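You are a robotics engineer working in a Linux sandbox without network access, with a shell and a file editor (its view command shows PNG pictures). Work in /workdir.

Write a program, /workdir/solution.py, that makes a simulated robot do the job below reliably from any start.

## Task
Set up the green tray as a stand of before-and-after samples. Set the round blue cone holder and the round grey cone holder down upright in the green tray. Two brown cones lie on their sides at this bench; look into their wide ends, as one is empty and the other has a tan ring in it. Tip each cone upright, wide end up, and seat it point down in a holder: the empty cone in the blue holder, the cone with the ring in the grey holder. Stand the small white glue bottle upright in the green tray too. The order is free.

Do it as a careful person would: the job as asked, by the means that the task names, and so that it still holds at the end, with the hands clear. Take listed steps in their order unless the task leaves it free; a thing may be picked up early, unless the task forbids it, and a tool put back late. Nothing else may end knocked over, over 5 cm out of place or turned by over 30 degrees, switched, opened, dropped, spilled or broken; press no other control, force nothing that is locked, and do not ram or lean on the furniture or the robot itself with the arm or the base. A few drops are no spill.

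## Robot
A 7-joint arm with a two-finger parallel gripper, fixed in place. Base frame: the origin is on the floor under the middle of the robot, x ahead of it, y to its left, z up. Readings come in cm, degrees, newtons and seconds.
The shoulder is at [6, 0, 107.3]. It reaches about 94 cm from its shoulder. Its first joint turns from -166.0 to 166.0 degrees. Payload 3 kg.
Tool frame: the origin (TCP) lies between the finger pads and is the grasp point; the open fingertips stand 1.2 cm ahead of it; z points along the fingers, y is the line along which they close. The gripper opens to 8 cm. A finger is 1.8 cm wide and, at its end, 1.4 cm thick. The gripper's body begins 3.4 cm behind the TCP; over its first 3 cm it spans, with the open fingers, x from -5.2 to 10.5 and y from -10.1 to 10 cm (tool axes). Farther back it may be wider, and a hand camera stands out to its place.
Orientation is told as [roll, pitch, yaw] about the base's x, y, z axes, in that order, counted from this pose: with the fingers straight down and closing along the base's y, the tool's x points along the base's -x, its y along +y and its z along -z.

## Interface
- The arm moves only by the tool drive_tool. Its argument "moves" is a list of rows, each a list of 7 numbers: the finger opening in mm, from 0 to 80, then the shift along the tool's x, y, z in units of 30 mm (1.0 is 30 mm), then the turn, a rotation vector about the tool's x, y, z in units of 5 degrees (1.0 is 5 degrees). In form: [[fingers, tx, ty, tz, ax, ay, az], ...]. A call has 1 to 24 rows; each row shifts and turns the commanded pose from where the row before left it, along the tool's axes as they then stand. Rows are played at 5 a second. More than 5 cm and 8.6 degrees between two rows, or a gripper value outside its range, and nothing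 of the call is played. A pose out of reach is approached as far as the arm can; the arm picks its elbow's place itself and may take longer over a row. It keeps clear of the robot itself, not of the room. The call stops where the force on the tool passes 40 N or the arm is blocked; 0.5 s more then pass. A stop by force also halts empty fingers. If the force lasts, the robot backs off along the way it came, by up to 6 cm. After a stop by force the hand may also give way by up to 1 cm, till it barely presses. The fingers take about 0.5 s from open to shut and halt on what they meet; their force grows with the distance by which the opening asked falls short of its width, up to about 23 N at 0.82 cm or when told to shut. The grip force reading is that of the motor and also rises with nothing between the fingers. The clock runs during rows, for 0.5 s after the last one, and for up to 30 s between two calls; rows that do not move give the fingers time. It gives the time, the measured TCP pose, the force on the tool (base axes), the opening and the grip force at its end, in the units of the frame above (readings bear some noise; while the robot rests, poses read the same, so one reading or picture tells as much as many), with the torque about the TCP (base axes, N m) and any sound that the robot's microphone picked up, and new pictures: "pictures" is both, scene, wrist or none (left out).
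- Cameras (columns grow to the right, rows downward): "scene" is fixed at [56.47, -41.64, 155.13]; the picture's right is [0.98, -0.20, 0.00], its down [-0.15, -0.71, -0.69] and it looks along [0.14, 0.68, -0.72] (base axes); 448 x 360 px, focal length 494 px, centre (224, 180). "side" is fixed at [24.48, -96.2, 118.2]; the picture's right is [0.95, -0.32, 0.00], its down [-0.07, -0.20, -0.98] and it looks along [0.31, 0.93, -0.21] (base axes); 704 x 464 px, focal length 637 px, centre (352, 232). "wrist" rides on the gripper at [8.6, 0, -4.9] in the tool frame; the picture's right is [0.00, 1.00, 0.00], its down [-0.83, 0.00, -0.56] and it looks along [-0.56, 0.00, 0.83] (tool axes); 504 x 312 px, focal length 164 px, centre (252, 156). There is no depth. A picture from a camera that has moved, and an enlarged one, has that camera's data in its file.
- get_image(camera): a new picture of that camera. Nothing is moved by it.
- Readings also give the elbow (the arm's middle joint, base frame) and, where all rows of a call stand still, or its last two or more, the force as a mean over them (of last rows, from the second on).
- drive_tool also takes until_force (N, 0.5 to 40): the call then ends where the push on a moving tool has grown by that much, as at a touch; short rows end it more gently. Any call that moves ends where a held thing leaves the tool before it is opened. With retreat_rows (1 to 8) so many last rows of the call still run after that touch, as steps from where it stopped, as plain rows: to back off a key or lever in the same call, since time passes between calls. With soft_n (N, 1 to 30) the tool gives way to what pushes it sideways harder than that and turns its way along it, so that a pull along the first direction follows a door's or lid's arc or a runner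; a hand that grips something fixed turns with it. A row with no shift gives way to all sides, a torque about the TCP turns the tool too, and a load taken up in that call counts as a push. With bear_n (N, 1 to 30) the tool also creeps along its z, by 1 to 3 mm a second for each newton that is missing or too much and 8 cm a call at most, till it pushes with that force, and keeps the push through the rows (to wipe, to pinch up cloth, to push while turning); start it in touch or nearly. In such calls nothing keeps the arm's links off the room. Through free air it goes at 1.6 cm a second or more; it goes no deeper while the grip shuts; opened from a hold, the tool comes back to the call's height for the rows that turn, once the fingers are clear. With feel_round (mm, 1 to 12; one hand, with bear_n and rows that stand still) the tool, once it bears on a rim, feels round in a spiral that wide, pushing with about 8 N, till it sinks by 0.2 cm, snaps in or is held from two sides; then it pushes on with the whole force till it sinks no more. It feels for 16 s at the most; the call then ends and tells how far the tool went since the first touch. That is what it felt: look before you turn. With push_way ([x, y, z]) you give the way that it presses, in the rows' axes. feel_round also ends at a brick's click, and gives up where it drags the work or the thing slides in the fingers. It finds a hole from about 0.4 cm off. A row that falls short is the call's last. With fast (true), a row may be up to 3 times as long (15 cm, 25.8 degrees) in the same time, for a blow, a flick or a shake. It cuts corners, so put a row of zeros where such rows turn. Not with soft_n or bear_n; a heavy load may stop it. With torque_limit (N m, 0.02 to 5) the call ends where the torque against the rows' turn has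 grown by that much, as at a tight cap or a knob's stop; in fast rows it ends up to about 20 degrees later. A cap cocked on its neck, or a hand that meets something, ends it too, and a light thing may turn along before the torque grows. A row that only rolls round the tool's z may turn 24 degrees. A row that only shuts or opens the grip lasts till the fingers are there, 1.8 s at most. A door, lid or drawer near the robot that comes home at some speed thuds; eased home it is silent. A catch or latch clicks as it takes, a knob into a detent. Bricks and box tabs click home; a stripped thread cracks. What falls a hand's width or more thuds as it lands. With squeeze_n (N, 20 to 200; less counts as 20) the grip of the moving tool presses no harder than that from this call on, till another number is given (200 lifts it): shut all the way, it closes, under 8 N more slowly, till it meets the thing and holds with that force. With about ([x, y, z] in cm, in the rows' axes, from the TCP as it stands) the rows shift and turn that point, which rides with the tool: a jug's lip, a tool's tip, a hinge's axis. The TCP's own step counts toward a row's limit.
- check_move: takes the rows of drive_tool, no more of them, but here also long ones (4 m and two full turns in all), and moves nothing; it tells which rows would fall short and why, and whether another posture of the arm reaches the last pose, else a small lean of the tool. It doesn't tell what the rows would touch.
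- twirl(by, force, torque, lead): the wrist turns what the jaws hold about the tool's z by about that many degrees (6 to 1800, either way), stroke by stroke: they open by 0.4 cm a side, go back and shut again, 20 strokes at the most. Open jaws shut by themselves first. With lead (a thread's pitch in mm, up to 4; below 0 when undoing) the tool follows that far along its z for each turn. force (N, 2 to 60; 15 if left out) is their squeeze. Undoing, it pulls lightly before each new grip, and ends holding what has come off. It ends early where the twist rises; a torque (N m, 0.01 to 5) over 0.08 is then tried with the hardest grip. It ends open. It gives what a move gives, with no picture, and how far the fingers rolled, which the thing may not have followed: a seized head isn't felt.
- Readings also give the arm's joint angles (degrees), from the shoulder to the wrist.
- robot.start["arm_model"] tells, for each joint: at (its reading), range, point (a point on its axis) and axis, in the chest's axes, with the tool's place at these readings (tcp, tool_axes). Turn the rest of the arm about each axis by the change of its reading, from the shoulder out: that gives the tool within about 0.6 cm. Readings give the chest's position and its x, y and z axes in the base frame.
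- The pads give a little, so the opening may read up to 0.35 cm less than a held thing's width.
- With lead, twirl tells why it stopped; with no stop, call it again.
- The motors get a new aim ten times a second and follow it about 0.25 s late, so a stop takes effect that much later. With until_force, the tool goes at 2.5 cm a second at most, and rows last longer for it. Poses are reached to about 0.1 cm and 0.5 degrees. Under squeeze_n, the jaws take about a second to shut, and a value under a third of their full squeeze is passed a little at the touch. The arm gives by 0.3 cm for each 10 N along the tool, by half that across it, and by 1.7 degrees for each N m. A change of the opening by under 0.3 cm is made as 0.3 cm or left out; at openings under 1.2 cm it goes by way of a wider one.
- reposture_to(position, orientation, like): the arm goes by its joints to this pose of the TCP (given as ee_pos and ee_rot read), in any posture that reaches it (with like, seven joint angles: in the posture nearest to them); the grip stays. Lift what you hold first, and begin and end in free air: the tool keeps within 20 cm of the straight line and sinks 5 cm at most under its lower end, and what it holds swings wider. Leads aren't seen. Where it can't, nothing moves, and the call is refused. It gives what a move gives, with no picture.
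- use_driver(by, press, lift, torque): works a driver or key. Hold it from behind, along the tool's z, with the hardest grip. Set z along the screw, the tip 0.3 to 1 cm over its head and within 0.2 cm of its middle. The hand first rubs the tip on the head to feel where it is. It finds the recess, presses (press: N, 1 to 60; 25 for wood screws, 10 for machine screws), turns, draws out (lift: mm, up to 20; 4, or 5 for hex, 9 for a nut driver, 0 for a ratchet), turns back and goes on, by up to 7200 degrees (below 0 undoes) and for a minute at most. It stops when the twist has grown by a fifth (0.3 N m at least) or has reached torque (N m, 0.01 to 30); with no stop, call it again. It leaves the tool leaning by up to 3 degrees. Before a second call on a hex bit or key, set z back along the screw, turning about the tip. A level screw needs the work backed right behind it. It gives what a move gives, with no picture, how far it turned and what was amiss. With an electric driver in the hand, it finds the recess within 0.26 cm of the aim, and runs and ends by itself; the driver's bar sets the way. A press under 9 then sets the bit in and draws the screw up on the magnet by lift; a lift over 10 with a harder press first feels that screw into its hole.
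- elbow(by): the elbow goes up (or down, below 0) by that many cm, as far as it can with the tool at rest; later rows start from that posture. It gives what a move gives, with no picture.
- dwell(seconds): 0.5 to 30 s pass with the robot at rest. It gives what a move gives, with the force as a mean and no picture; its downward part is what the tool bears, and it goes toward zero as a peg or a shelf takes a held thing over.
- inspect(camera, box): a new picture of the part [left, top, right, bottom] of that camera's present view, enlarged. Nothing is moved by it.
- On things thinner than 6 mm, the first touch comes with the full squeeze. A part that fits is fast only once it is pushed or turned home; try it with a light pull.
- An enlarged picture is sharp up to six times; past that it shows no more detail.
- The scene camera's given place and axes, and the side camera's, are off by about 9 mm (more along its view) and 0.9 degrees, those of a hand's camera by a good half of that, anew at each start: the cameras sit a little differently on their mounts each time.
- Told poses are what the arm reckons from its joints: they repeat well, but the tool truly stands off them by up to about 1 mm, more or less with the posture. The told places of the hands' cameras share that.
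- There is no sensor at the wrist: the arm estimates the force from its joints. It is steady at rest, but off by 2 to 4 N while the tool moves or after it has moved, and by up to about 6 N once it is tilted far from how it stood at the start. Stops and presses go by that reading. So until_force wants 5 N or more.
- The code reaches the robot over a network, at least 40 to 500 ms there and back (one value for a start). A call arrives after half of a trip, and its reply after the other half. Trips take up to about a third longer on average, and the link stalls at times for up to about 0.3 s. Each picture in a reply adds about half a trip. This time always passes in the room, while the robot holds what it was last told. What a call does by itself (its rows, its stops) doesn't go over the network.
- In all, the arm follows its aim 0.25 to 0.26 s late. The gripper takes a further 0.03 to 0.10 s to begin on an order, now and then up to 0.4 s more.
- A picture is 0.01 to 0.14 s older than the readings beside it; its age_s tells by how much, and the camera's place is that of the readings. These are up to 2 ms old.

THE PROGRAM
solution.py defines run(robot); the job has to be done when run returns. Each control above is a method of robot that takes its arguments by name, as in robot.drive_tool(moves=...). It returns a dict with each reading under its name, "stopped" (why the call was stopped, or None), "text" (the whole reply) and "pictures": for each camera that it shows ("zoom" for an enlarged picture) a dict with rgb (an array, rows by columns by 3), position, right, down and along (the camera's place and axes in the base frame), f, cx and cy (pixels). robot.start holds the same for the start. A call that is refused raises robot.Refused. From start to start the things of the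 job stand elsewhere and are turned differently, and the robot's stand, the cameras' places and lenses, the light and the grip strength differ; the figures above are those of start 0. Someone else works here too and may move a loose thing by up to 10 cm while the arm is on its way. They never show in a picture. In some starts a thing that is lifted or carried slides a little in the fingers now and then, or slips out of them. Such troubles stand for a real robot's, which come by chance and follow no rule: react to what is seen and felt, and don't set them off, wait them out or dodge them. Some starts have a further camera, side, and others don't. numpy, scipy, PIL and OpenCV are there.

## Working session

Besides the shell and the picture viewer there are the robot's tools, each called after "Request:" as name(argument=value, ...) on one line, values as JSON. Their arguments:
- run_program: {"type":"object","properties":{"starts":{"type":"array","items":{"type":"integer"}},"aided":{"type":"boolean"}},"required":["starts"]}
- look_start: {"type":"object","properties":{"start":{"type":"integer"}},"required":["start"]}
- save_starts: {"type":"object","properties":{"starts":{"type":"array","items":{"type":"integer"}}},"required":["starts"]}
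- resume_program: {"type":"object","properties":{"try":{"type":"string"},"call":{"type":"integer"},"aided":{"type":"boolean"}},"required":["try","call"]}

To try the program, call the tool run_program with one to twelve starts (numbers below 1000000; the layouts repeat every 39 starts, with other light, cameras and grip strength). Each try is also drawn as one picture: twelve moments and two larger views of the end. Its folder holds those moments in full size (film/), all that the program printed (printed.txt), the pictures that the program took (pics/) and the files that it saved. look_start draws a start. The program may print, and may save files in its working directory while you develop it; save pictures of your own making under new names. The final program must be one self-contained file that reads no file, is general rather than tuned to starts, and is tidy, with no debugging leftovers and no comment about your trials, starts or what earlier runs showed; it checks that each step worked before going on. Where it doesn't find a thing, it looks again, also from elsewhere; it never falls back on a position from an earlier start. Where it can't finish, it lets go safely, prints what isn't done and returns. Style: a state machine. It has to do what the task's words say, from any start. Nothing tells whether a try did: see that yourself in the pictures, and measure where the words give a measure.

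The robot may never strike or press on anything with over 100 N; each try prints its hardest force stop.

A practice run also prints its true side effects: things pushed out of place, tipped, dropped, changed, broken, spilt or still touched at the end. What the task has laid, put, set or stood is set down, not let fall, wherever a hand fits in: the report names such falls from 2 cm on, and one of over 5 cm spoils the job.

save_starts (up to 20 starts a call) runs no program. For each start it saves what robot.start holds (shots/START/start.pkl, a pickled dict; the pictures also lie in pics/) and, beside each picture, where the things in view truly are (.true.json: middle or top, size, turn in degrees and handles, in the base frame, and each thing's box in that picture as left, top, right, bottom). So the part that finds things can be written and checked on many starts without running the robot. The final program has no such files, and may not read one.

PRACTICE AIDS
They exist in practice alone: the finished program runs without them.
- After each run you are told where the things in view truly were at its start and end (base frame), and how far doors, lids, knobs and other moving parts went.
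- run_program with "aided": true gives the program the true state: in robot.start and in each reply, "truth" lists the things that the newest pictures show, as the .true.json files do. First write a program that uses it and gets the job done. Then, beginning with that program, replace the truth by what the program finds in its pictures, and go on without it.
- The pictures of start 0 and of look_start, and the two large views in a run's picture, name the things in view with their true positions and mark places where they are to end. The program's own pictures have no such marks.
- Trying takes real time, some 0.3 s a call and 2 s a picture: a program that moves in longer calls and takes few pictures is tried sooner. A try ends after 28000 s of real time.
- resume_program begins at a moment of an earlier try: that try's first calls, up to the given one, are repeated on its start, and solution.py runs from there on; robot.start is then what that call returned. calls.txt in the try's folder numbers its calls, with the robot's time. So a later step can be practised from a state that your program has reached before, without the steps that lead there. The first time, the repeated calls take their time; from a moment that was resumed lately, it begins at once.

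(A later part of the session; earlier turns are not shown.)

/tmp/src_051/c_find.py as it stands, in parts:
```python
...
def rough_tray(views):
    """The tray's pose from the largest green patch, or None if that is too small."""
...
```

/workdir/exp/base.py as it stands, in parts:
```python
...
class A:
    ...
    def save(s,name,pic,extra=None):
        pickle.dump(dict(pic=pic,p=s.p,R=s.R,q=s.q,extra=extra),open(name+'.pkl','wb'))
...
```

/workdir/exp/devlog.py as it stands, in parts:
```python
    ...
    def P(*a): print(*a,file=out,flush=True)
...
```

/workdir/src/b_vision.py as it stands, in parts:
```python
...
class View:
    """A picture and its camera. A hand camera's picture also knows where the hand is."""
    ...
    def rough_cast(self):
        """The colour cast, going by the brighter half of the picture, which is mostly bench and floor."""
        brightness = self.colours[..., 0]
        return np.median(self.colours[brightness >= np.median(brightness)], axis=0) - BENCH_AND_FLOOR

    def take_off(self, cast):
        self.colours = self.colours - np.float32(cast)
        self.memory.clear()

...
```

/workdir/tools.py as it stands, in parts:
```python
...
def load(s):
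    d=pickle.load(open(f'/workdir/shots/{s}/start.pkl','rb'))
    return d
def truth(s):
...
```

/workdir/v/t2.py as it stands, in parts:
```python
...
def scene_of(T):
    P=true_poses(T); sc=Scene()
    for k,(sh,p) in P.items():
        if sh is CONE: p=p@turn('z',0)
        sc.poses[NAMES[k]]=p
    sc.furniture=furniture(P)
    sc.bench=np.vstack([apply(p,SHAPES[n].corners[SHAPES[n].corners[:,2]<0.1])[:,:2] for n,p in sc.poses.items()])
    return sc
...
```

Request:
run_program(starts=[398,400,132,30])

```text
start 398: the program ran to its end; ended at 280 s after 145 calls; force stops 0; side effects: none; picture: runs/054_start398/film.png
truly, at the start (base frame, cm): cone holder middle [96.2, 13.6, 77.6], turned -27.0 degrees; green packing tray top [55.9, 37.5, 75.4], turned -45.0 degrees; cone holder middle [62.9, 16.3, 77.6], turned -45.0 degrees; brown cone middle [70.6, 6.6, 76.8], turned 30.0 degrees; blue cone holder top [96.2, 13.6, 75.5], turned -27.0 degrees; finished cone middle [46.9, 36.1, 77.2], turned 130.0 degrees; grey cone holder top [62.9, 16.3, 75.5], turned -45.0 degrees; glue bottle middle [87.0, -0.8, 80.4], turned 148.0 degrees; black backpack middle [42.7, 62.8, 82.5], turned -45.0 degrees; green packing tray middle [55.9, 37.5, 77.5], turned -45.0 degrees; backpack strap middle [26.4, 42.3, 67.6]; drill feed lever middle [23.6, 73.5, 111.5], turned to -0.0 degrees (shut 0.0, open 75.0); drill quill middle [14.8, 74.2, 102.0], slid to -0.0 (shut 0.0, open 4.6); backpack strap middle [20.3, 48.2, 64.6]; drill chuck middle [14.8, 74.2, 95.0], turned to 0.0 degrees (shut 0.0, open 360.0); tied cable coil middle [67.5, 61.9, 75.8], turned -105.0 degrees
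truly, at the end (base frame, cm): cone holder middle [61.7, 43.4, 78.0], turned -26.0 degrees; green packing tray top [55.9, 37.5, 75.4], turned -45.0 degrees; cone holder middle [54.1, 27.7, 78.0], turned -89.0 degrees; brown cone middle [61.7, 43.4, 80.8], turned 94.0 degrees; blue cone holder top [61.7, 43.4, 75.9], turned -26.0 degrees; finished cone middle [54.1, 27.7, 80.8], turned -149.0 degrees; grey cone holder top [54.1, 27.7, 75.9], turned -89.0 degrees; glue bottle middle [59.8, 33.5, 80.8], turned 127.0 degrees; green packing tray middle [55.9, 37.5, 77.5], turned -45.0 degrees; black backpack middle [42.7, 62.8, 82.5], turned -45.0 degrees; tied cable coil middle [67.5, 61.9, 75.8], turned -105.0 degrees; orange box middle [81.8, 67.7, 117.0], turned -39.0 degrees; marker pen middle [71.9, 75.4, 115.4], turned -49.0 degrees; blue label box middle [89.1, 61.5, 115.9], turned -39.0 degrees; marker pen middle [96.4, 50.4, 115.4], turned -42.0 degrees
truly, parts that move: drill feed lever turns from 0 (shut) to 75 (open) degrees: -0 at the start, -0 to -0 on the way, -0 at the end; drill quill slides from 0 (shut) to 46 (open) mm: -0 at the start, -0 to -0 on the way, -0 at the end; drill chuck turns from 0 (shut) to 360 (open) degrees: 0 at the start, 0 to 0 on the way, 0 at the end
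The stand of samples is set up.

start 400: the program ran to its end; ended at 309 s after 170 calls; force stops 0; side effects: none; picture: runs/054_start400/film.png
truly, at the start (base frame, cm): cone holder middle [42.8, 72.2, 77.6], turned 80.0 degrees; green packing tray top [11.9, 72.4, 75.4], turned 180.0 degrees; cone holder middle [33.0, 61.0, 77.6], turned 0.0 degrees; brown cone middle [45.2, 59.6, 76.8], turned 75.0 degrees; blue cone holder top [42.8, 72.2, 75.5], turned 80.0 degrees; finished cone middle [17.4, 79.7, 77.2], turned -5.0 degrees; grey cone holder top [33.0, 61.0, 75.5], turned 0.0 degrees; glue bottle middle [56.0, 72.5, 80.4], turned -173.0 degrees; black backpack middle [-14.2, 79.6, 82.5], turned 0.0 degrees; drill feed lever middle [-35.3, 73.7, 111.5], turned to -0.0 degrees (shut 0.0, open 75.0); backpack strap middle [-11.2, 53.6, 67.6]; backpack strap middle [-19.7, 53.5, 64.6]; drill cable middle [-17.8, 60.1, 58.5]; green packing tray middle [11.9, 72.4, 77.5], turned 180.0 degrees
truly, at the end (base frame, cm): cone holder middle [11.8, 64.1, 78.0], turned 85.0 degrees; green packing tray top [11.9, 72.4, 75.4], turned 180.0 degrees; cone holder middle [6.4, 80.6, 78.0], turned -28.0 degrees; brown cone middle [11.8, 64.1, 80.8], turned 145.0 degrees; blue cone holder top [11.8, 64.1, 75.9], turned 85.0 degrees; finished cone middle [6.4, 80.6, 80.8], turned -148.0 degrees; grey cone holder top [6.4, 80.6, 75.9], turned -28.0 degrees; glue bottle middle [11.8, 72.3, 80.8], turned -94.0 degrees; green packing tray middle [11.9, 72.4, 77.5], turned 180.0 degrees; black backpack middle [-14.2, 79.6, 82.5], turned 0.0 degrees; marker pen middle [-2.5, 109.2, 115.4], turned -4.0 degrees; tied cable coil middle [4.0,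 96.5, 75.8], turned -60.0 degrees; orange box middle [10.0, 110.7, 117.0], turned 6.0 degrees; blue label box middle [19.5, 111.5, 115.9], turned 6.0 degrees; drill feed lever middle [-35.3, 73.7, 111.5], turned to -0.0 degrees (shut 0.0, open 75.0); marker pen middle [32.5, 108.8, 115.4], turned 3.0 degrees
truly, parts that move: drill feed lever turns from 0 (shut) to 75 (open) degrees: -0 at the start, -0 to -0 on the way, -0 at the end
The glue bottle slipped out of the fingers.
The stand of samples is set up.

start 132: the program ran to its end; ended at 258 s after 146 calls; force stops 0; side effects: none; picture: runs/054_start132/film.png
truly, at the start (base frame, cm): cone holder middle [96.1, 12.8, 77.6], turned -104.0 degrees; green packing tray top [55.8, 37.5, 75.4], turned -45.0 degrees; cone holder middle [62.9, 16.3, 77.6], turned -45.0 degrees; brown cone middle [70.6, 6.7, 76.8], turned 30.0 degrees; blue cone holder top [96.1, 12.8, 75.5], turned -104.0 degrees; finished cone middle [46.9, 36.2, 77.2], turned 130.0 degrees; grey cone holder top [62.9, 16.3, 75.5], turned -45.0 degrees; glue bottle middle [84.8, -1.5, 80.4], turned 53.0 degrees
truly, at the end (base frame, cm): cone holder middle [59.7, 33.5, 78.0], turned -86.0 degrees; green packing tray top [55.8, 37.5, 75.4], turned -45.0 degrees; cone holder middle [57.7, 47.6, 78.0], turned -137.0 degrees; brown cone middle [59.7, 33.5, 80.8], turned 94.0 degrees; finished cone middle [57.7, 47.6, 80.8], turned 163.0 degrees; grey cone holder top [57.7, 47.6, 75.9], turned -137.0 degrees; glue bottle middle [49.9, 31.7, 80.8], turned 4.0 degrees; green packing tray middle [55.8, 37.5, 77.5], turned -45.0 degrees; black backpack middle [42.7, 62.8, 82.5], turned -45.0 degrees; tied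 cable coil middle [67.5, 61.9, 75.8], turned -105.0 degrees; orange box middle [81.8, 67.7, 117.0], turned -39.0 degrees; marker pen middle [71.9, 75.5, 115.4], turned -49.0 degrees; blue label box middle [89.1, 61.6, 115.9], turned -39.0 degrees; marker pen middle [96.4, 50.5, 115.4], turned -42.0 degrees
truly, parts that move: drill feed lever turns from 0 (shut) to 75 (open) degrees: -0 at the start, -0 to -0 on the way, -0 at the end
The stand of samples is set up.

start 30: the program ran to its end; ended at 239 s after 133 calls; force stops 0; side effects: none; picture: runs/054_start30/film.png
truly, at the start (base frame, cm): cone holder middle [92.2, 17.0, 77.6], turned 1.0 degrees; green packing tray top [56.6, 38.5, 75.4], turned -47.0 degrees; cone holder middle [74.0, 23.8, 77.6], turned 136.0 degrees; brown cone middle [70.6, 6.7, 76.8], turned 30.0 degrees; blue cone holder top [92.2, 17.0, 75.5], turned 1.0 degrees; finished cone middle [47.5, 37.4, 77.2], turned 128.0 degrees; grey cone holder top [74.0, 23.8, 75.5], turned 136.0 degrees; glue bottle middle [80.2, -4.2, 80.4], turned 55.0 degrees
truly, at the end (base frame, cm): cone holder middle [60.4, 34.4, 78.0], turned 111.0 degrees; green packing tray top [56.6, 38.5, 75.4], turned -47.0 degrees; cone holder middle [58.9, 48.3, 78.0], turned 163.0 degrees; brown cone middle [60.4, 34.4, 80.8], turned 111.0 degrees; blue cone holder top [60.4, 34.4, 75.9], turned 111.0 degrees; finished cone middle [58.9, 48.3, 80.8], turned 162.0 degrees; glue bottle middle [50.7, 32.9, 80.8], turned -7.0 degrees; green packing tray middle [56.6, 38.5, 77.5], turned -47.0 degrees; black backpack middle [42.7, 62.8, 82.5], turned -45.0 degrees; tied cable coil middle [67.5, 61.9, 75.8], turned -105.0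 degrees; marker pen middle [96.4, 50.5, 115.4], turned -42.0 degrees
truly, parts that move: drill feed lever turns from 0 (shut) to 75 (open) degrees: -0 at the start, -0 to -0 on the way, -0 at the end
The stand of samples is set up.
```

Request:
save_starts(starts=[1000,1001,1002,1003,1004,1005,1006,1007,1008,1009,1010,1011,1012,1013,1014,1015,1016,1017,1018,1019])

```text
shots/1000: start.pkl, pics/000_scene.true.json, pics/000_wrist.true.json, pics/000_side.true.json
shots/1001: start.pkl, pics/000_scene.true.json, pics/000_wrist.true.json, pics/000_side.true.json
shots/1002: start.pkl, pics/000_scene.true.json, pics/000_wrist.true.json, pics/000_side.true.json
shots/1003: start.pkl, pics/000_scene.true.json, pics/000_wrist.true.json, pics/000_side.true.json
shots/1004: start.pkl, pics/000_scene.true.json, pics/000_wrist.true.json, pics/000_side.true.json
shots/1005: start.pkl, pics/000_scene.true.json, pics/000_wrist.true.json, pics/000_side.true.json
shots/1006: start.pkl, pics/000_scene.true.json, pics/000_wrist.true.json, pics/000_side.true.json
shots/1007: start.pkl, pics/000_scene.true.json, pics/000_wrist.true.json, pics/000_side.true.json
shots/1008: start.pkl, pics/000_scene.true.json, pics/000_wrist.true.json, pics/000_side.true.json
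shots/1009: start.pkl, pics/000_scene.true.json, pics/000_wrist.true.json, pics/000_side.true.json
shots/1010: start.pkl, pics/000_scene.true.json, pics/000_wrist.true.json, pics/000_side.true.json
shots/1011: start.pkl, pics/000_scene.true.json, pics/000_wrist.true.json, pics/000_side.true.json
shots/1012: start.pkl, pics/000_scene.true.json, pics/000_wrist.true.json, pics/000_side.true.json
shots/1013: start.pkl, pics/000_scene.true.json, pics/000_wrist.true.json, pics/000_side.true.json
shots/1014: start.pkl, pics/000_scene.true.json, pics/000_wrist.true.json, pics/000_side.true.json
shots/1015: start.pkl, pics/000_scene.true.json, pics/000_wrist.true.json, pics/000_side.true.json
shots/1016: start.pkl, pics/000_scene.true.json, pics/000_wrist.true.json, pics/000_side.true.json
shots/1017: start.pkl, pics/000_scene.true.json, pics/000_wrist.true.json, pics/000_side.true.json
shots/1018: start.pkl, pics/000_scene.true.json, pics/000_wrist.true.json, pics/000_side.true.json
shots/1019: start.pkl, pics/000_scene.true.json, pics/000_wrist.true.json, pics/000_side.true.json
```

Request:
save_starts(starts=[1020,1021,1022,1023,1024,1025,1026,1027,1028,1029,1030,1031,1032,1033,1034,1035,1036,1037,1038,1039])

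```text
shots/1020: start.pkl, pics/000_scene.true.json, pics/000_wrist.true.json, pics/000_side.true.json
shots/1021: start.pkl, pics/000_scene.true.json, pics/000_wrist.true.json, pics/000_side.true.json
shots/1022: start.pkl, pics/000_scene.true.json, pics/000_wrist.true.json, pics/000_side.true.json
shots/1023: start.pkl, pics/000_scene.true.json, pics/000_wrist.true.json, pics/000_side.true.json
shots/1024: start.pkl, pics/000_scene.true.json, pics/000_wrist.true.json, pics/000_side.true.json
shots/1025: start.pkl, pics/000_scene.true.json, pics/000_wrist.true.json, pics/000_side.true.json
shots/1026: start.pkl, pics/000_scene.true.json, pics/000_wrist.true.json, pics/000_side.true.json
shots/1027: start.pkl, pics/000_scene.true.json, pics/000_wrist.true.json, pics/000_side.true.json
shots/1028: start.pkl, pics/000_scene.true.json, pics/000_wrist.true.json, pics/000_side.true.json
shots/1029: start.pkl, pics/000_scene.true.json, pics/000_wrist.true.json, pics/000_side.true.json
shots/1030: start.pkl, pics/000_scene.true.json, pics/000_wrist.true.json, pics/000_side.true.json
shots/1031: start.pkl, pics/000_scene.true.json, pics/000_wrist.true.json, pics/000_side.true.json
shots/1032: start.pkl, pics/000_scene.true.json, pics/000_wrist.true.json, pics/000_side.true.json
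shots/1033: start.pkl, pics/000_scene.true.json, pics/000_wrist.true.json, pics/000_side.true.json
shots/1034: start.pkl, pics/000_scene.true.json, pics/000_wrist.true.json, pics/000_side.true.json
shots/1035: start.pkl, pics/000_scene.true.json, pics/000_wrist.true.json, pics/000_side.true.json
shots/1036: start.pkl, pics/000_scene.true.json, pics/000_wrist.true.json, pics/000_side.true.json
shots/1037: start.pkl, pics/000_scene.true.json, pics/000_wrist.true.json, pics/000_side.true.json
shots/1038: start.pkl, pics/000_scene.true.json, pics/000_wrist.true.json, pics/000_side.true.json
shots/1039: start.pkl, pics/000_scene.true.json, pics/000_wrist.true.json, pics/000_side.true.json
```

Request:
save_starts(starts=[1040,1041,1042,1043,1044,1045,1046,1047,1048,1049,1050,1051,1052,1053,1054,1055,1056,1057,1058,1059])

```text
shots/1040: start.pkl, pics/000_scene.true.json, pics/000_wrist.true.json, pics/000_side.true.json
shots/1041: start.pkl, pics/000_scene.true.json, pics/000_wrist.true.json, pics/000_side.true.json
shots/1042: start.pkl, pics/000_scene.true.json, pics/000_wrist.true.json, pics/000_side.true.json
shots/1043: start.pkl, pics/000_scene.true.json, pics/000_wrist.true.json, pics/000_side.true.json
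shots/1044: start.pkl, pics/000_scene.true.json, pics/000_wrist.true.json, pics/000_side.true.json
shots/1045: start.pkl, pics/000_scene.true.json, pics/000_wrist.true.json, pics/000_side.true.json
shots/1046: start.pkl, pics/000_scene.true.json, pics/000_wrist.true.json, pics/000_side.true.json
shots/1047: start.pkl, pics/000_scene.true.json, pics/000_wrist.true.json, pics/000_side.true.json
shots/1048: start.pkl, pics/000_scene.true.json, pics/000_wrist.true.json, pics/000_side.true.json
shots/1049: start.pkl, pics/000_scene.true.json, pics/000_wrist.true.json, pics/000_side.true.json
shots/1050: start.pkl, pics/000_scene.true.json, pics/000_wrist.true.json, pics/000_side.true.json
shots/1051: start.pkl, pics/000_scene.true.json, pics/000_wrist.true.json, pics/000_side.true.json
shots/1052: start.pkl, pics/000_scene.true.json, pics/000_wrist.true.json, pics/000_side.true.json
shots/1053: start.pkl, pics/000_scene.true.json, pics/000_wrist.true.json, pics/000_side.true.json
shots/1054: start.pkl, pics/000_scene.true.json, pics/000_wrist.true.json, pics/000_side.true.json
shots/1055: start.pkl, pics/000_scene.true.json, pics/000_wrist.true.json, pics/000_side.true.json
shots/1056: start.pkl, pics/000_scene.true.json, pics/000_wrist.true.json, pics/000_side.true.json
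shots/1057: start.pkl, pics/000_scene.true.json, pics/000_wrist.true.json, pics/000_side.true.json
shots/1058: start.pkl, pics/000_scene.true.json, pics/000_wrist.true.json, pics/000_side.true.json
shots/1059: start.pkl, pics/000_scene.true.json, pics/000_wrist.true.json, pics/000_side.true.json
```

Request:
save_starts(starts=[1060,1061,1062,1063,1064,1065,1066,1067,1068,1069,1070,1071,1072,1073,1074,1075,1076,1077,1078,1079])

```text
shots/1060: start.pkl, pics/000_scene.true.json, pics/000_wrist.true.json, pics/000_side.true.json
shots/1061: start.pkl, pics/000_scene.true.json, pics/000_wrist.true.json, pics/000_side.true.json
shots/1062: start.pkl, pics/000_scene.true.json, pics/000_wrist.true.json, pics/000_side.true.json
shots/1063: start.pkl, pics/000_scene.true.json, pics/000_wrist.true.json, pics/000_side.true.json
shots/1064: start.pkl, pics/000_scene.true.json, pics/000_wrist.true.json, pics/000_side.true.json
shots/1065: start.pkl, pics/000_scene.true.json, pics/000_wrist.true.json, pics/000_side.true.json
shots/1066: start.pkl, pics/000_scene.true.json, pics/000_wrist.true.json, pics/000_side.true.json
shots/1067: start.pkl, pics/000_scene.true.json, pics/000_wrist.true.json, pics/000_side.true.json
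shots/1068: start.pkl, pics/000_scene.true.json, pics/000_wrist.true.json, pics/000_side.true.json
shots/1069: start.pkl, pics/000_scene.true.json, pics/000_wrist.true.json, pics/000_side.true.json
shots/1070: start.pkl, pics/000_scene.true.json, pics/000_wrist.true.json, pics/000_side.true.json
shots/1071: start.pkl, pics/000_scene.true.json, pics/000_wrist.true.json, pics/000_side.true.json
shots/1072: start.pkl, pics/000_scene.true.json, pics/000_wrist.true.json, pics/000_side.true.json
shots/1073: start.pkl, pics/000_scene.true.json, pics/000_wrist.true.json, pics/000_side.true.json
shots/1074: start.pkl, pics/000_scene.true.json, pics/000_wrist.true.json, pics/000_side.true.json
shots/1075: start.pkl, pics/000_scene.true.json, pics/000_wrist.true.json, pics/000_side.true.json
shots/1076: start.pkl, pics/000_scene.true.json, pics/000_wrist.true.json, pics/000_side.true.json
shots/1077: start.pkl, pics/000_scene.true.json, pics/000_wrist.true.json, pics/000_side.true.json
shots/1078: start.pkl, pics/000_scene.true.json, pics/000_wrist.true.json, pics/000_side.true.json
shots/1079: start.pkl, pics/000_scene.true.json, pics/000_wrist.true.json, pics/000_side.true.json
```

Request:
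save_starts(starts=[1080,1081,1082,1083,1084,1085,1086,1087,1088,1089,1090,1091,1092,1093,1094,1095,1096,1097,1098,1099])

```text
shots/1080: start.pkl, pics/000_scene.true.json, pics/000_wrist.true.json, pics/000_side.true.json
shots/1081: start.pkl, pics/000_scene.true.json, pics/000_wrist.true.json, pics/000_side.true.json
shots/1082: start.pkl, pics/000_scene.true.json, pics/000_wrist.true.json, pics/000_side.true.json
shots/1083: start.pkl, pics/000_scene.true.json, pics/000_wrist.true.json, pics/000_side.true.json
shots/1084: start.pkl, pics/000_scene.true.json, pics/000_wrist.true.json, pics/000_side.true.json
shots/1085: start.pkl, pics/000_scene.true.json, pics/000_wrist.true.json, pics/000_side.true.json
shots/1086: start.pkl, pics/000_scene.true.json, pics/000_wrist.true.json, pics/000_side.true.json
shots/1087: start.pkl, pics/000_scene.true.json, pics/000_wrist.true.json, pics/000_side.true.json
shots/1088: start.pkl, pics/000_scene.true.json, pics/000_wrist.true.json, pics/000_side.true.json
shots/1089: start.pkl, pics/000_scene.true.json, pics/000_wrist.true.json, pics/000_side.true.json
shots/1090: start.pkl, pics/000_scene.true.json, pics/000_wrist.true.json, pics/000_side.true.json
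shots/1091: start.pkl, pics/000_scene.true.json, pics/000_wrist.true.json, pics/000_side.true.json
shots/1092: start.pkl, pics/000_scene.true.json, pics/000_wrist.true.json, pics/000_side.true.json
shots/1093: start.pkl, pics/000_scene.true.json, pics/000_wrist.true.json, pics/000_side.true.json
shots/1094: start.pkl, pics/000_scene.true.json, pics/000_wrist.true.json, pics/000_side.true.json
shots/1095: start.pkl, pics/000_scene.true.json, pics/000_wrist.true.json, pics/000_side.true.json
shots/1096: start.pkl, pics/000_scene.true.json, pics/000_wrist.true.json, pics/000_side.true.json
shots/1097: start.pkl, pics/000_scene.true.json, pics/000_wrist.true.json, pics/000_side.true.json
shots/1098: start.pkl, pics/000_scene.true.json, pics/000_wrist.true.json, pics/000_side.true.json
shots/1099: start.pkl, pics/000_scene.true.json, pics/000_wrist.true.json, pics/000_side.true.json
```

Request:
save_starts(starts=[1100,1101,1102,1103,1104,1105,1106,1107,1108,1109,1110,1111,1112,1113,1114,1115,1116,1117,1118,1119])

```text
shots/1100: start.pkl, pics/000_scene.true.json, pics/000_wrist.true.json, pics/000_side.true.json
shots/1101: start.pkl, pics/000_scene.true.json, pics/000_wrist.true.json, pics/000_side.true.json
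shots/1102: start.pkl, pics/000_scene.true.json, pics/000_wrist.true.json, pics/000_side.true.json
shots/1103: start.pkl, pics/000_scene.true.json, pics/000_wrist.true.json, pics/000_side.true.json
shots/1104: start.pkl, pics/000_scene.true.json, pics/000_wrist.true.json, pics/000_side.true.json
shots/1105: start.pkl, pics/000_scene.true.json, pics/000_wrist.true.json, pics/000_side.true.json
shots/1106: start.pkl, pics/000_scene.true.json, pics/000_wrist.true.json, pics/000_side.true.json
shots/1107: start.pkl, pics/000_scene.true.json, pics/000_wrist.true.json, pics/000_side.true.json
shots/1108: start.pkl, pics/000_scene.true.json, pics/000_wrist.true.json, pics/000_side.true.json
shots/1109: start.pkl, pics/000_scene.true.json, pics/000_wrist.true.json, pics/000_side.true.json
shots/1110: start.pkl, pics/000_scene.true.json, pics/000_wrist.true.json, pics/000_side.true.json
shots/1111: start.pkl, pics/000_scene.true.json, pics/000_wrist.true.json, pics/000_side.true.json
shots/1112: start.pkl, pics/000_scene.true.json, pics/000_wrist.true.json, pics/000_side.true.json
shots/1113: start.pkl, pics/000_scene.true.json, pics/000_wrist.true.json, pics/000_side.true.json
shots/1114: start.pkl, pics/000_scene.true.json, pics/000_wrist.true.json, pics/000_side.true.json
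shots/1115: start.pkl, pics/000_scene.true.json, pics/000_wrist.true.json, pics/000_side.true.json
shots/1116: start.pkl, pics/000_scene.true.json, pics/000_wrist.true.json, pics/000_side.true.json
shots/1117: start.pkl, pics/000_scene.true.json, pics/000_wrist.true.json, pics/000_side.true.json
shots/1118: start.pkl, pics/000_scene.true.json, pics/000_wrist.true.json, pics/000_side.true.json
shots/1119: start.pkl, pics/000_scene.true.json, pics/000_wrist.true.json, pics/000_side.true.json
```

Request:
save_starts(starts=[1120,1121,1122,1123,1124,1125,1126,1127,1128,1129,1130,1131,1132,1133,1134,1135,1136,1137,1138,1139])

```text
shots/1120: start.pkl, pics/000_scene.true.json, pics/000_wrist.true.json, pics/000_side.true.json
shots/1121: start.pkl, pics/000_scene.true.json, pics/000_wrist.true.json, pics/000_side.true.json
shots/1122: start.pkl, pics/000_scene.true.json, pics/000_wrist.true.json, pics/000_side.true.json
shots/1123: start.pkl, pics/000_scene.true.json, pics/000_wrist.true.json, pics/000_side.true.json
shots/1124: start.pkl, pics/000_scene.true.json, pics/000_wrist.true.json, pics/000_side.true.json
shots/1125: start.pkl, pics/000_scene.true.json, pics/000_wrist.true.json, pics/000_side.true.json
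shots/1126: start.pkl, pics/000_scene.true.json, pics/000_wrist.true.json, pics/000_side.true.json
shots/1127: start.pkl, pics/000_scene.true.json, pics/000_wrist.true.json, pics/000_side.true.json
shots/1128: start.pkl, pics/000_scene.true.json, pics/000_wrist.true.json, pics/000_side.true.json
shots/1129: start.pkl, pics/000_scene.true.json, pics/000_wrist.true.json, pics/000_side.true.json
shots/1130: start.pkl, pics/000_scene.true.json, pics/000_wrist.true.json, pics/000_side.true.json
shots/1131: start.pkl, pics/000_scene.true.json, pics/000_wrist.true.json, pics/000_side.true.json
shots/1132: start.pkl, pics/000_scene.true.json, pics/000_wrist.true.json, pics/000_side.true.json
shots/1133: start.pkl, pics/000_scene.true.json, pics/000_wrist.true.json, pics/000_side.true.json
shots/1134: start.pkl, pics/000_scene.true.json, pics/000_wrist.true.json, pics/000_side.true.json
shots/1135: start.pkl, pics/000_scene.true.json, pics/000_wrist.true.json, pics/000_side.true.json
shots/1136: start.pkl, pics/000_scene.true.json, pics/000_wrist.true.json, pics/000_side.true.json
shots/1137: start.pkl, pics/000_scene.true.json, pics/000_wrist.true.json, pics/000_side.true.json
shots/1138: start.pkl, pics/000_scene.true.json, pics/000_wrist.true.json, pics/000_side.true.json
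shots/1139: start.pkl, pics/000_scene.true.json, pics/000_wrist.true.json, pics/000_side.true.json
```

Request:
save_starts(starts=[1140,1141,1142,1143,1144,1145,1146,1147,1148,1149,1150,1151,1152,1153,1154,1155,1156,1157,1158,1159])

```text
shots/1140: start.pkl, pics/000_scene.true.json, pics/000_wrist.true.json, pics/000_side.true.json
shots/1141: start.pkl, pics/000_scene.true.json, pics/000_wrist.true.json, pics/000_side.true.json
shots/1142: start.pkl, pics/000_scene.true.json, pics/000_wrist.true.json, pics/000_side.true.json
shots/1143: start.pkl, pics/000_scene.true.json, pics/000_wrist.true.json, pics/000_side.true.json
shots/1144: start.pkl, pics/000_scene.true.json, pics/000_wrist.true.json, pics/000_side.true.json
shots/1145: start.pkl, pics/000_scene.true.json, pics/000_wrist.true.json, pics/000_side.true.json
shots/1146: start.pkl, pics/000_scene.true.json, pics/000_wrist.true.json, pics/000_side.true.json
shots/1147: start.pkl, pics/000_scene.true.json, pics/000_wrist.true.json, pics/000_side.true.json
shots/1148: start.pkl, pics/000_scene.true.json, pics/000_wrist.true.json, pics/000_side.true.json
shots/1149: start.pkl, pics/000_scene.true.json, pics/000_wrist.true.json, pics/000_side.true.json
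shots/1150: start.pkl, pics/000_scene.true.json, pics/000_wrist.true.json, pics/000_side.true.json
shots/1151: start.pkl, pics/000_scene.true.json, pics/000_wrist.true.json, pics/000_side.true.json
shots/1152: start.pkl, pics/000_scene.true.json, pics/000_wrist.true.json, pics/000_side.true.json
shots/1153: start.pkl, pics/000_scene.true.json, pics/000_wrist.true.json, pics/000_side.true.json
shots/1154: start.pkl, pics/000_scene.true.json, pics/000_wrist.true.json, pics/000_side.true.json
shots/1155: start.pkl, pics/000_scene.true.json, pics/000_wrist.true.json, pics/000_side.true.json
shots/1156: start.pkl, pics/000_scene.true.json, pics/000_wrist.true.json, pics/000_side.true.json
shots/1157: start.pkl, pics/000_scene.true.json, pics/000_wrist.true.json, pics/000_side.true.json
shots/1158: start.pkl, pics/000_scene.true.json, pics/000_wrist.true.json, pics/000_side.true.json
shots/1159: start.pkl, pics/000_scene.true.json, pics/000_wrist.true.json, pics/000_side.true.json
```

```bash
cd /workdir; df -h . | tail -1; ls shots | wc -l; cat v/c2.py | head -30; sed -n 1,40p data.py
```

```text
/dev/vda        252G  9.6G   72G  12% /
199
from lg import *
from t2 import scene_of,truth
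import pickle
D=pickle.load(open('/tmp/first_pics.pkl','rb')); rows=[]; SC={}
for s,d in sorted(D.items()):
    if s%39 not in SC: SC[s%39]=scene_of(truth(s%39))
    sc=SC[s%39]; T=sc.poses['green tray']; vs=[View(p,d['mount']) for p in d['pics']]; b=polar(T[:3,3])[1]
    pts=from_polar(*grid(np.arange(60.0, 90.0, 2.0), b - np.arange(15.0, 32.0)), BENCH_Z)[:, :3, 3]
    cast=np.median(np.vstack([v.colours_at(pts) for v in vs]),axis=0)-BARE_BENCH
    tp=apply(T,box(np.arange(-10,10.),np.arange(-12,12.),[0.4])); tray=np.median(vs[0].colours_at(tp),axis=0)
    st=np.median(View(d['start']['scene']).colours_at(tp),axis=0)
    def est(v):
        c=v.colours[::4,::4].reshape(-1,3); c=c[c[:,0]>np.median(c[:,0])]; return np.median(c,axis=0)
    fp=apply(vs[0].tool,box([0.9],[-5.6,-5.3,5.3,5.6],np.arange(-2.4,-1.2,0.2))); fing=np.median(vs[0].colours[vs[0].cells(vs[0].project(fp))],axis=0)
    rows.append(np.r_[s,cast,tray,est(vs[0]),fing,st,est(View(d['start']['scene'])),est(View(d['start']['wrist']))])
R=np.array(rows); np.save('/tmp/c2.npy',R)
def q(n,x): print('%-18s'%n,'mean',x.mean(0),'sd',x.std(0),'min',x.min(0),'max',x.max(0))
q('cast',R[:,1:4]); q('tray raw',R[:,4:7]); q('tray-cast',R[:,4:7]-R[:,1:4]); q('tray-bright',R[:,4:7]-R[:,7:10]); q('bright-cast',R[:,7:10]-R[:,1:4]); q('tray-finger',R[:,4:7]-R[:,10:13]); q('finger-cast',R[:,10:13]-R[:,1:4])
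q('scene tray',R[:,13:16]); q('scene tray-bright',R[:,13:16]-R[:,16:19]); q('start bright-cast',R[:,19:22]-R[:,1:4]); q('scene bright',R[:,16:19])
print(R[np.argsort(-R[:,2])[:5],:13])
from dev import *
import glob
np.set_printoptions(suppress=True,precision=2,linewidth=220)
NAMES={'tray':'green tray','grey':'grey holder','blue':'blue holder','bottle':'glue bottle','finis':'ring cone','brown':'empty cone'}
def surveys():
    for f in sorted(glob.glob('/workdir/runs/00[79]_start*/data.pkl')):
        s=int(f.split('start')[1].split('/')[0]); d=L(f)
        T={}
        for t in d['start']['truth']+[t for v in d['views'] for t in v['truth']]:
            c=t.get('centre',t.get('top'))
            if c and c[2]>74: T.setdefault(t['name'],t)
        yield s,d,{NAMES[k]:p for k,(sh,p) in true_poses(list(T.values())).items()},T
def bench_frame(P):
    d=P['empty cone']; yaw=heading(d[:3,2])+15; yaw=0 if abs(yaw)<20 else -45
    c=apply(d,CONE.middle[None])[0]
    return shift(c[0],c[1],0)@turn('z',yaw)@shift(-45.2,-54.6,0)
```

```bash
cd /workdir/v; export OMP_NUM_THREADS=1 OPENBLAS_NUM_THREADS=1; cat > c10.py <<'EOF'
from lg import *
from t2 import scene_of,truth
import pickle
SC={}
def stats(s,P):
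    if s%39 not in SC: SC[s%39]=scene_of(truth(s%39))
    T=SC[s%39].poses['green tray']
    w=View(P['wrist']); o=View(P['scene']); c=w.rough_cast(); o.take_off(o.rough_cast()); t=rough_tray([o])
    g=cv2.cvtColor(w.rgb,cv2.COLOR_RGB2GRAY).astype(np.float32)
    def gr(sig):
        b=cv2.GaussianBlur(g,(0,0),sig); return np.hypot(cv2.Sobel(b,-1,1,0),cv2.Sobel(b,-1,0,1))
    a,b=gr(0.5),gr(2.0); m=b>np.percentile(b,98); sharp=np.percentile(a[m],80)/np.percentile(b[m],80)
    return [s,*c,w.grain,sharp,w.f,(w.rgb.max(-1)>=250).mean(),99 if t is None else np.linalg.norm((t-T)[:3,3])]
new=np.array([stats(s,pickle.load(open('/workdir/shots/%d/start.pkl'%s,'rb'))['pictures']) for s in range(1000,1160)])
D=pickle.load(open('/tmp/first_pics.pkl','rb')); old=np.array([stats(s,d['start']) for s,d in D.items()])
np.save('/tmp/c10.npy',new)
for k,n in enumerate('bright rg bg grain sharp f clip trayerr'.split(),1):
    o=np.argsort(new[:,k]); print('%-7s old %.2f..%.2f'%(n,old[:,k].min(),old[:,k].max()),'| low',[(int(new[i,0]),round(float(new[i,k]),2)) for i in o[:3]],'high',[(int(new[i,0]),round(float(new[i,k]),2)) for i in o[::-1][:4]])
EOF
python c10.py
```

```text
bright  old -0.30..0.38 | low [(1015, -0.48), (1034, -0.3), (1029, -0.27)] high [(1080, 0.47), (1094, 0.33), (1085, 0.29), (1050, 0.29)]
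rg      old -0.13..0.34 | low [(1033, -0.09), (1050, -0.09), (1113, -0.07)] high [(1116, 0.12), (1049, 0.12), (1101, 0.11), (1155, 0.11)]
bg      old -0.26..0.10 | low [(1034, -0.12), (1040, -0.1), (1116, -0.1)] high [(1092, 0.07), (1125, 0.07), (1102, 0.07), (1046, 0.07)]
grain   old 0.10..0.24 | low [(1156, 0.1), (1003, 0.1), (1013, 0.11)] high [(1002, 0.24), (1096, 0.23), (1017, 0.22), (1040, 0.22)]
sharp   old 1.59..2.66 | low [(1111, 1.57), (1025, 1.57), (1148, 1.6)] high [(1083, 2.66), (1155, 2.61), (1057, 2.61), (1154, 2.61)]
f       old 164.10..164.10 | low [(1000, 164.1), (1001, 164.1), (1002, 164.1)] high [(1159, 164.1), (1158, 164.1), (1157, 164.1), (1156, 164.1)]
clip    old 0.00..0.09 | low [(1015, 0.0), (1029, 0.0), (1055, 0.0)] high [(1080, 0.09), (1123, 0.07), (1049, 0.06), (1085, 0.05)]
trayerr old 0.10..7.04 | low [(1036, 0.0), (1066, 0.0), (1128, 0.0)] high [(1103, 5.0), (1070, 4.47), (1024, 4.28), (1071, 4.27)]
```

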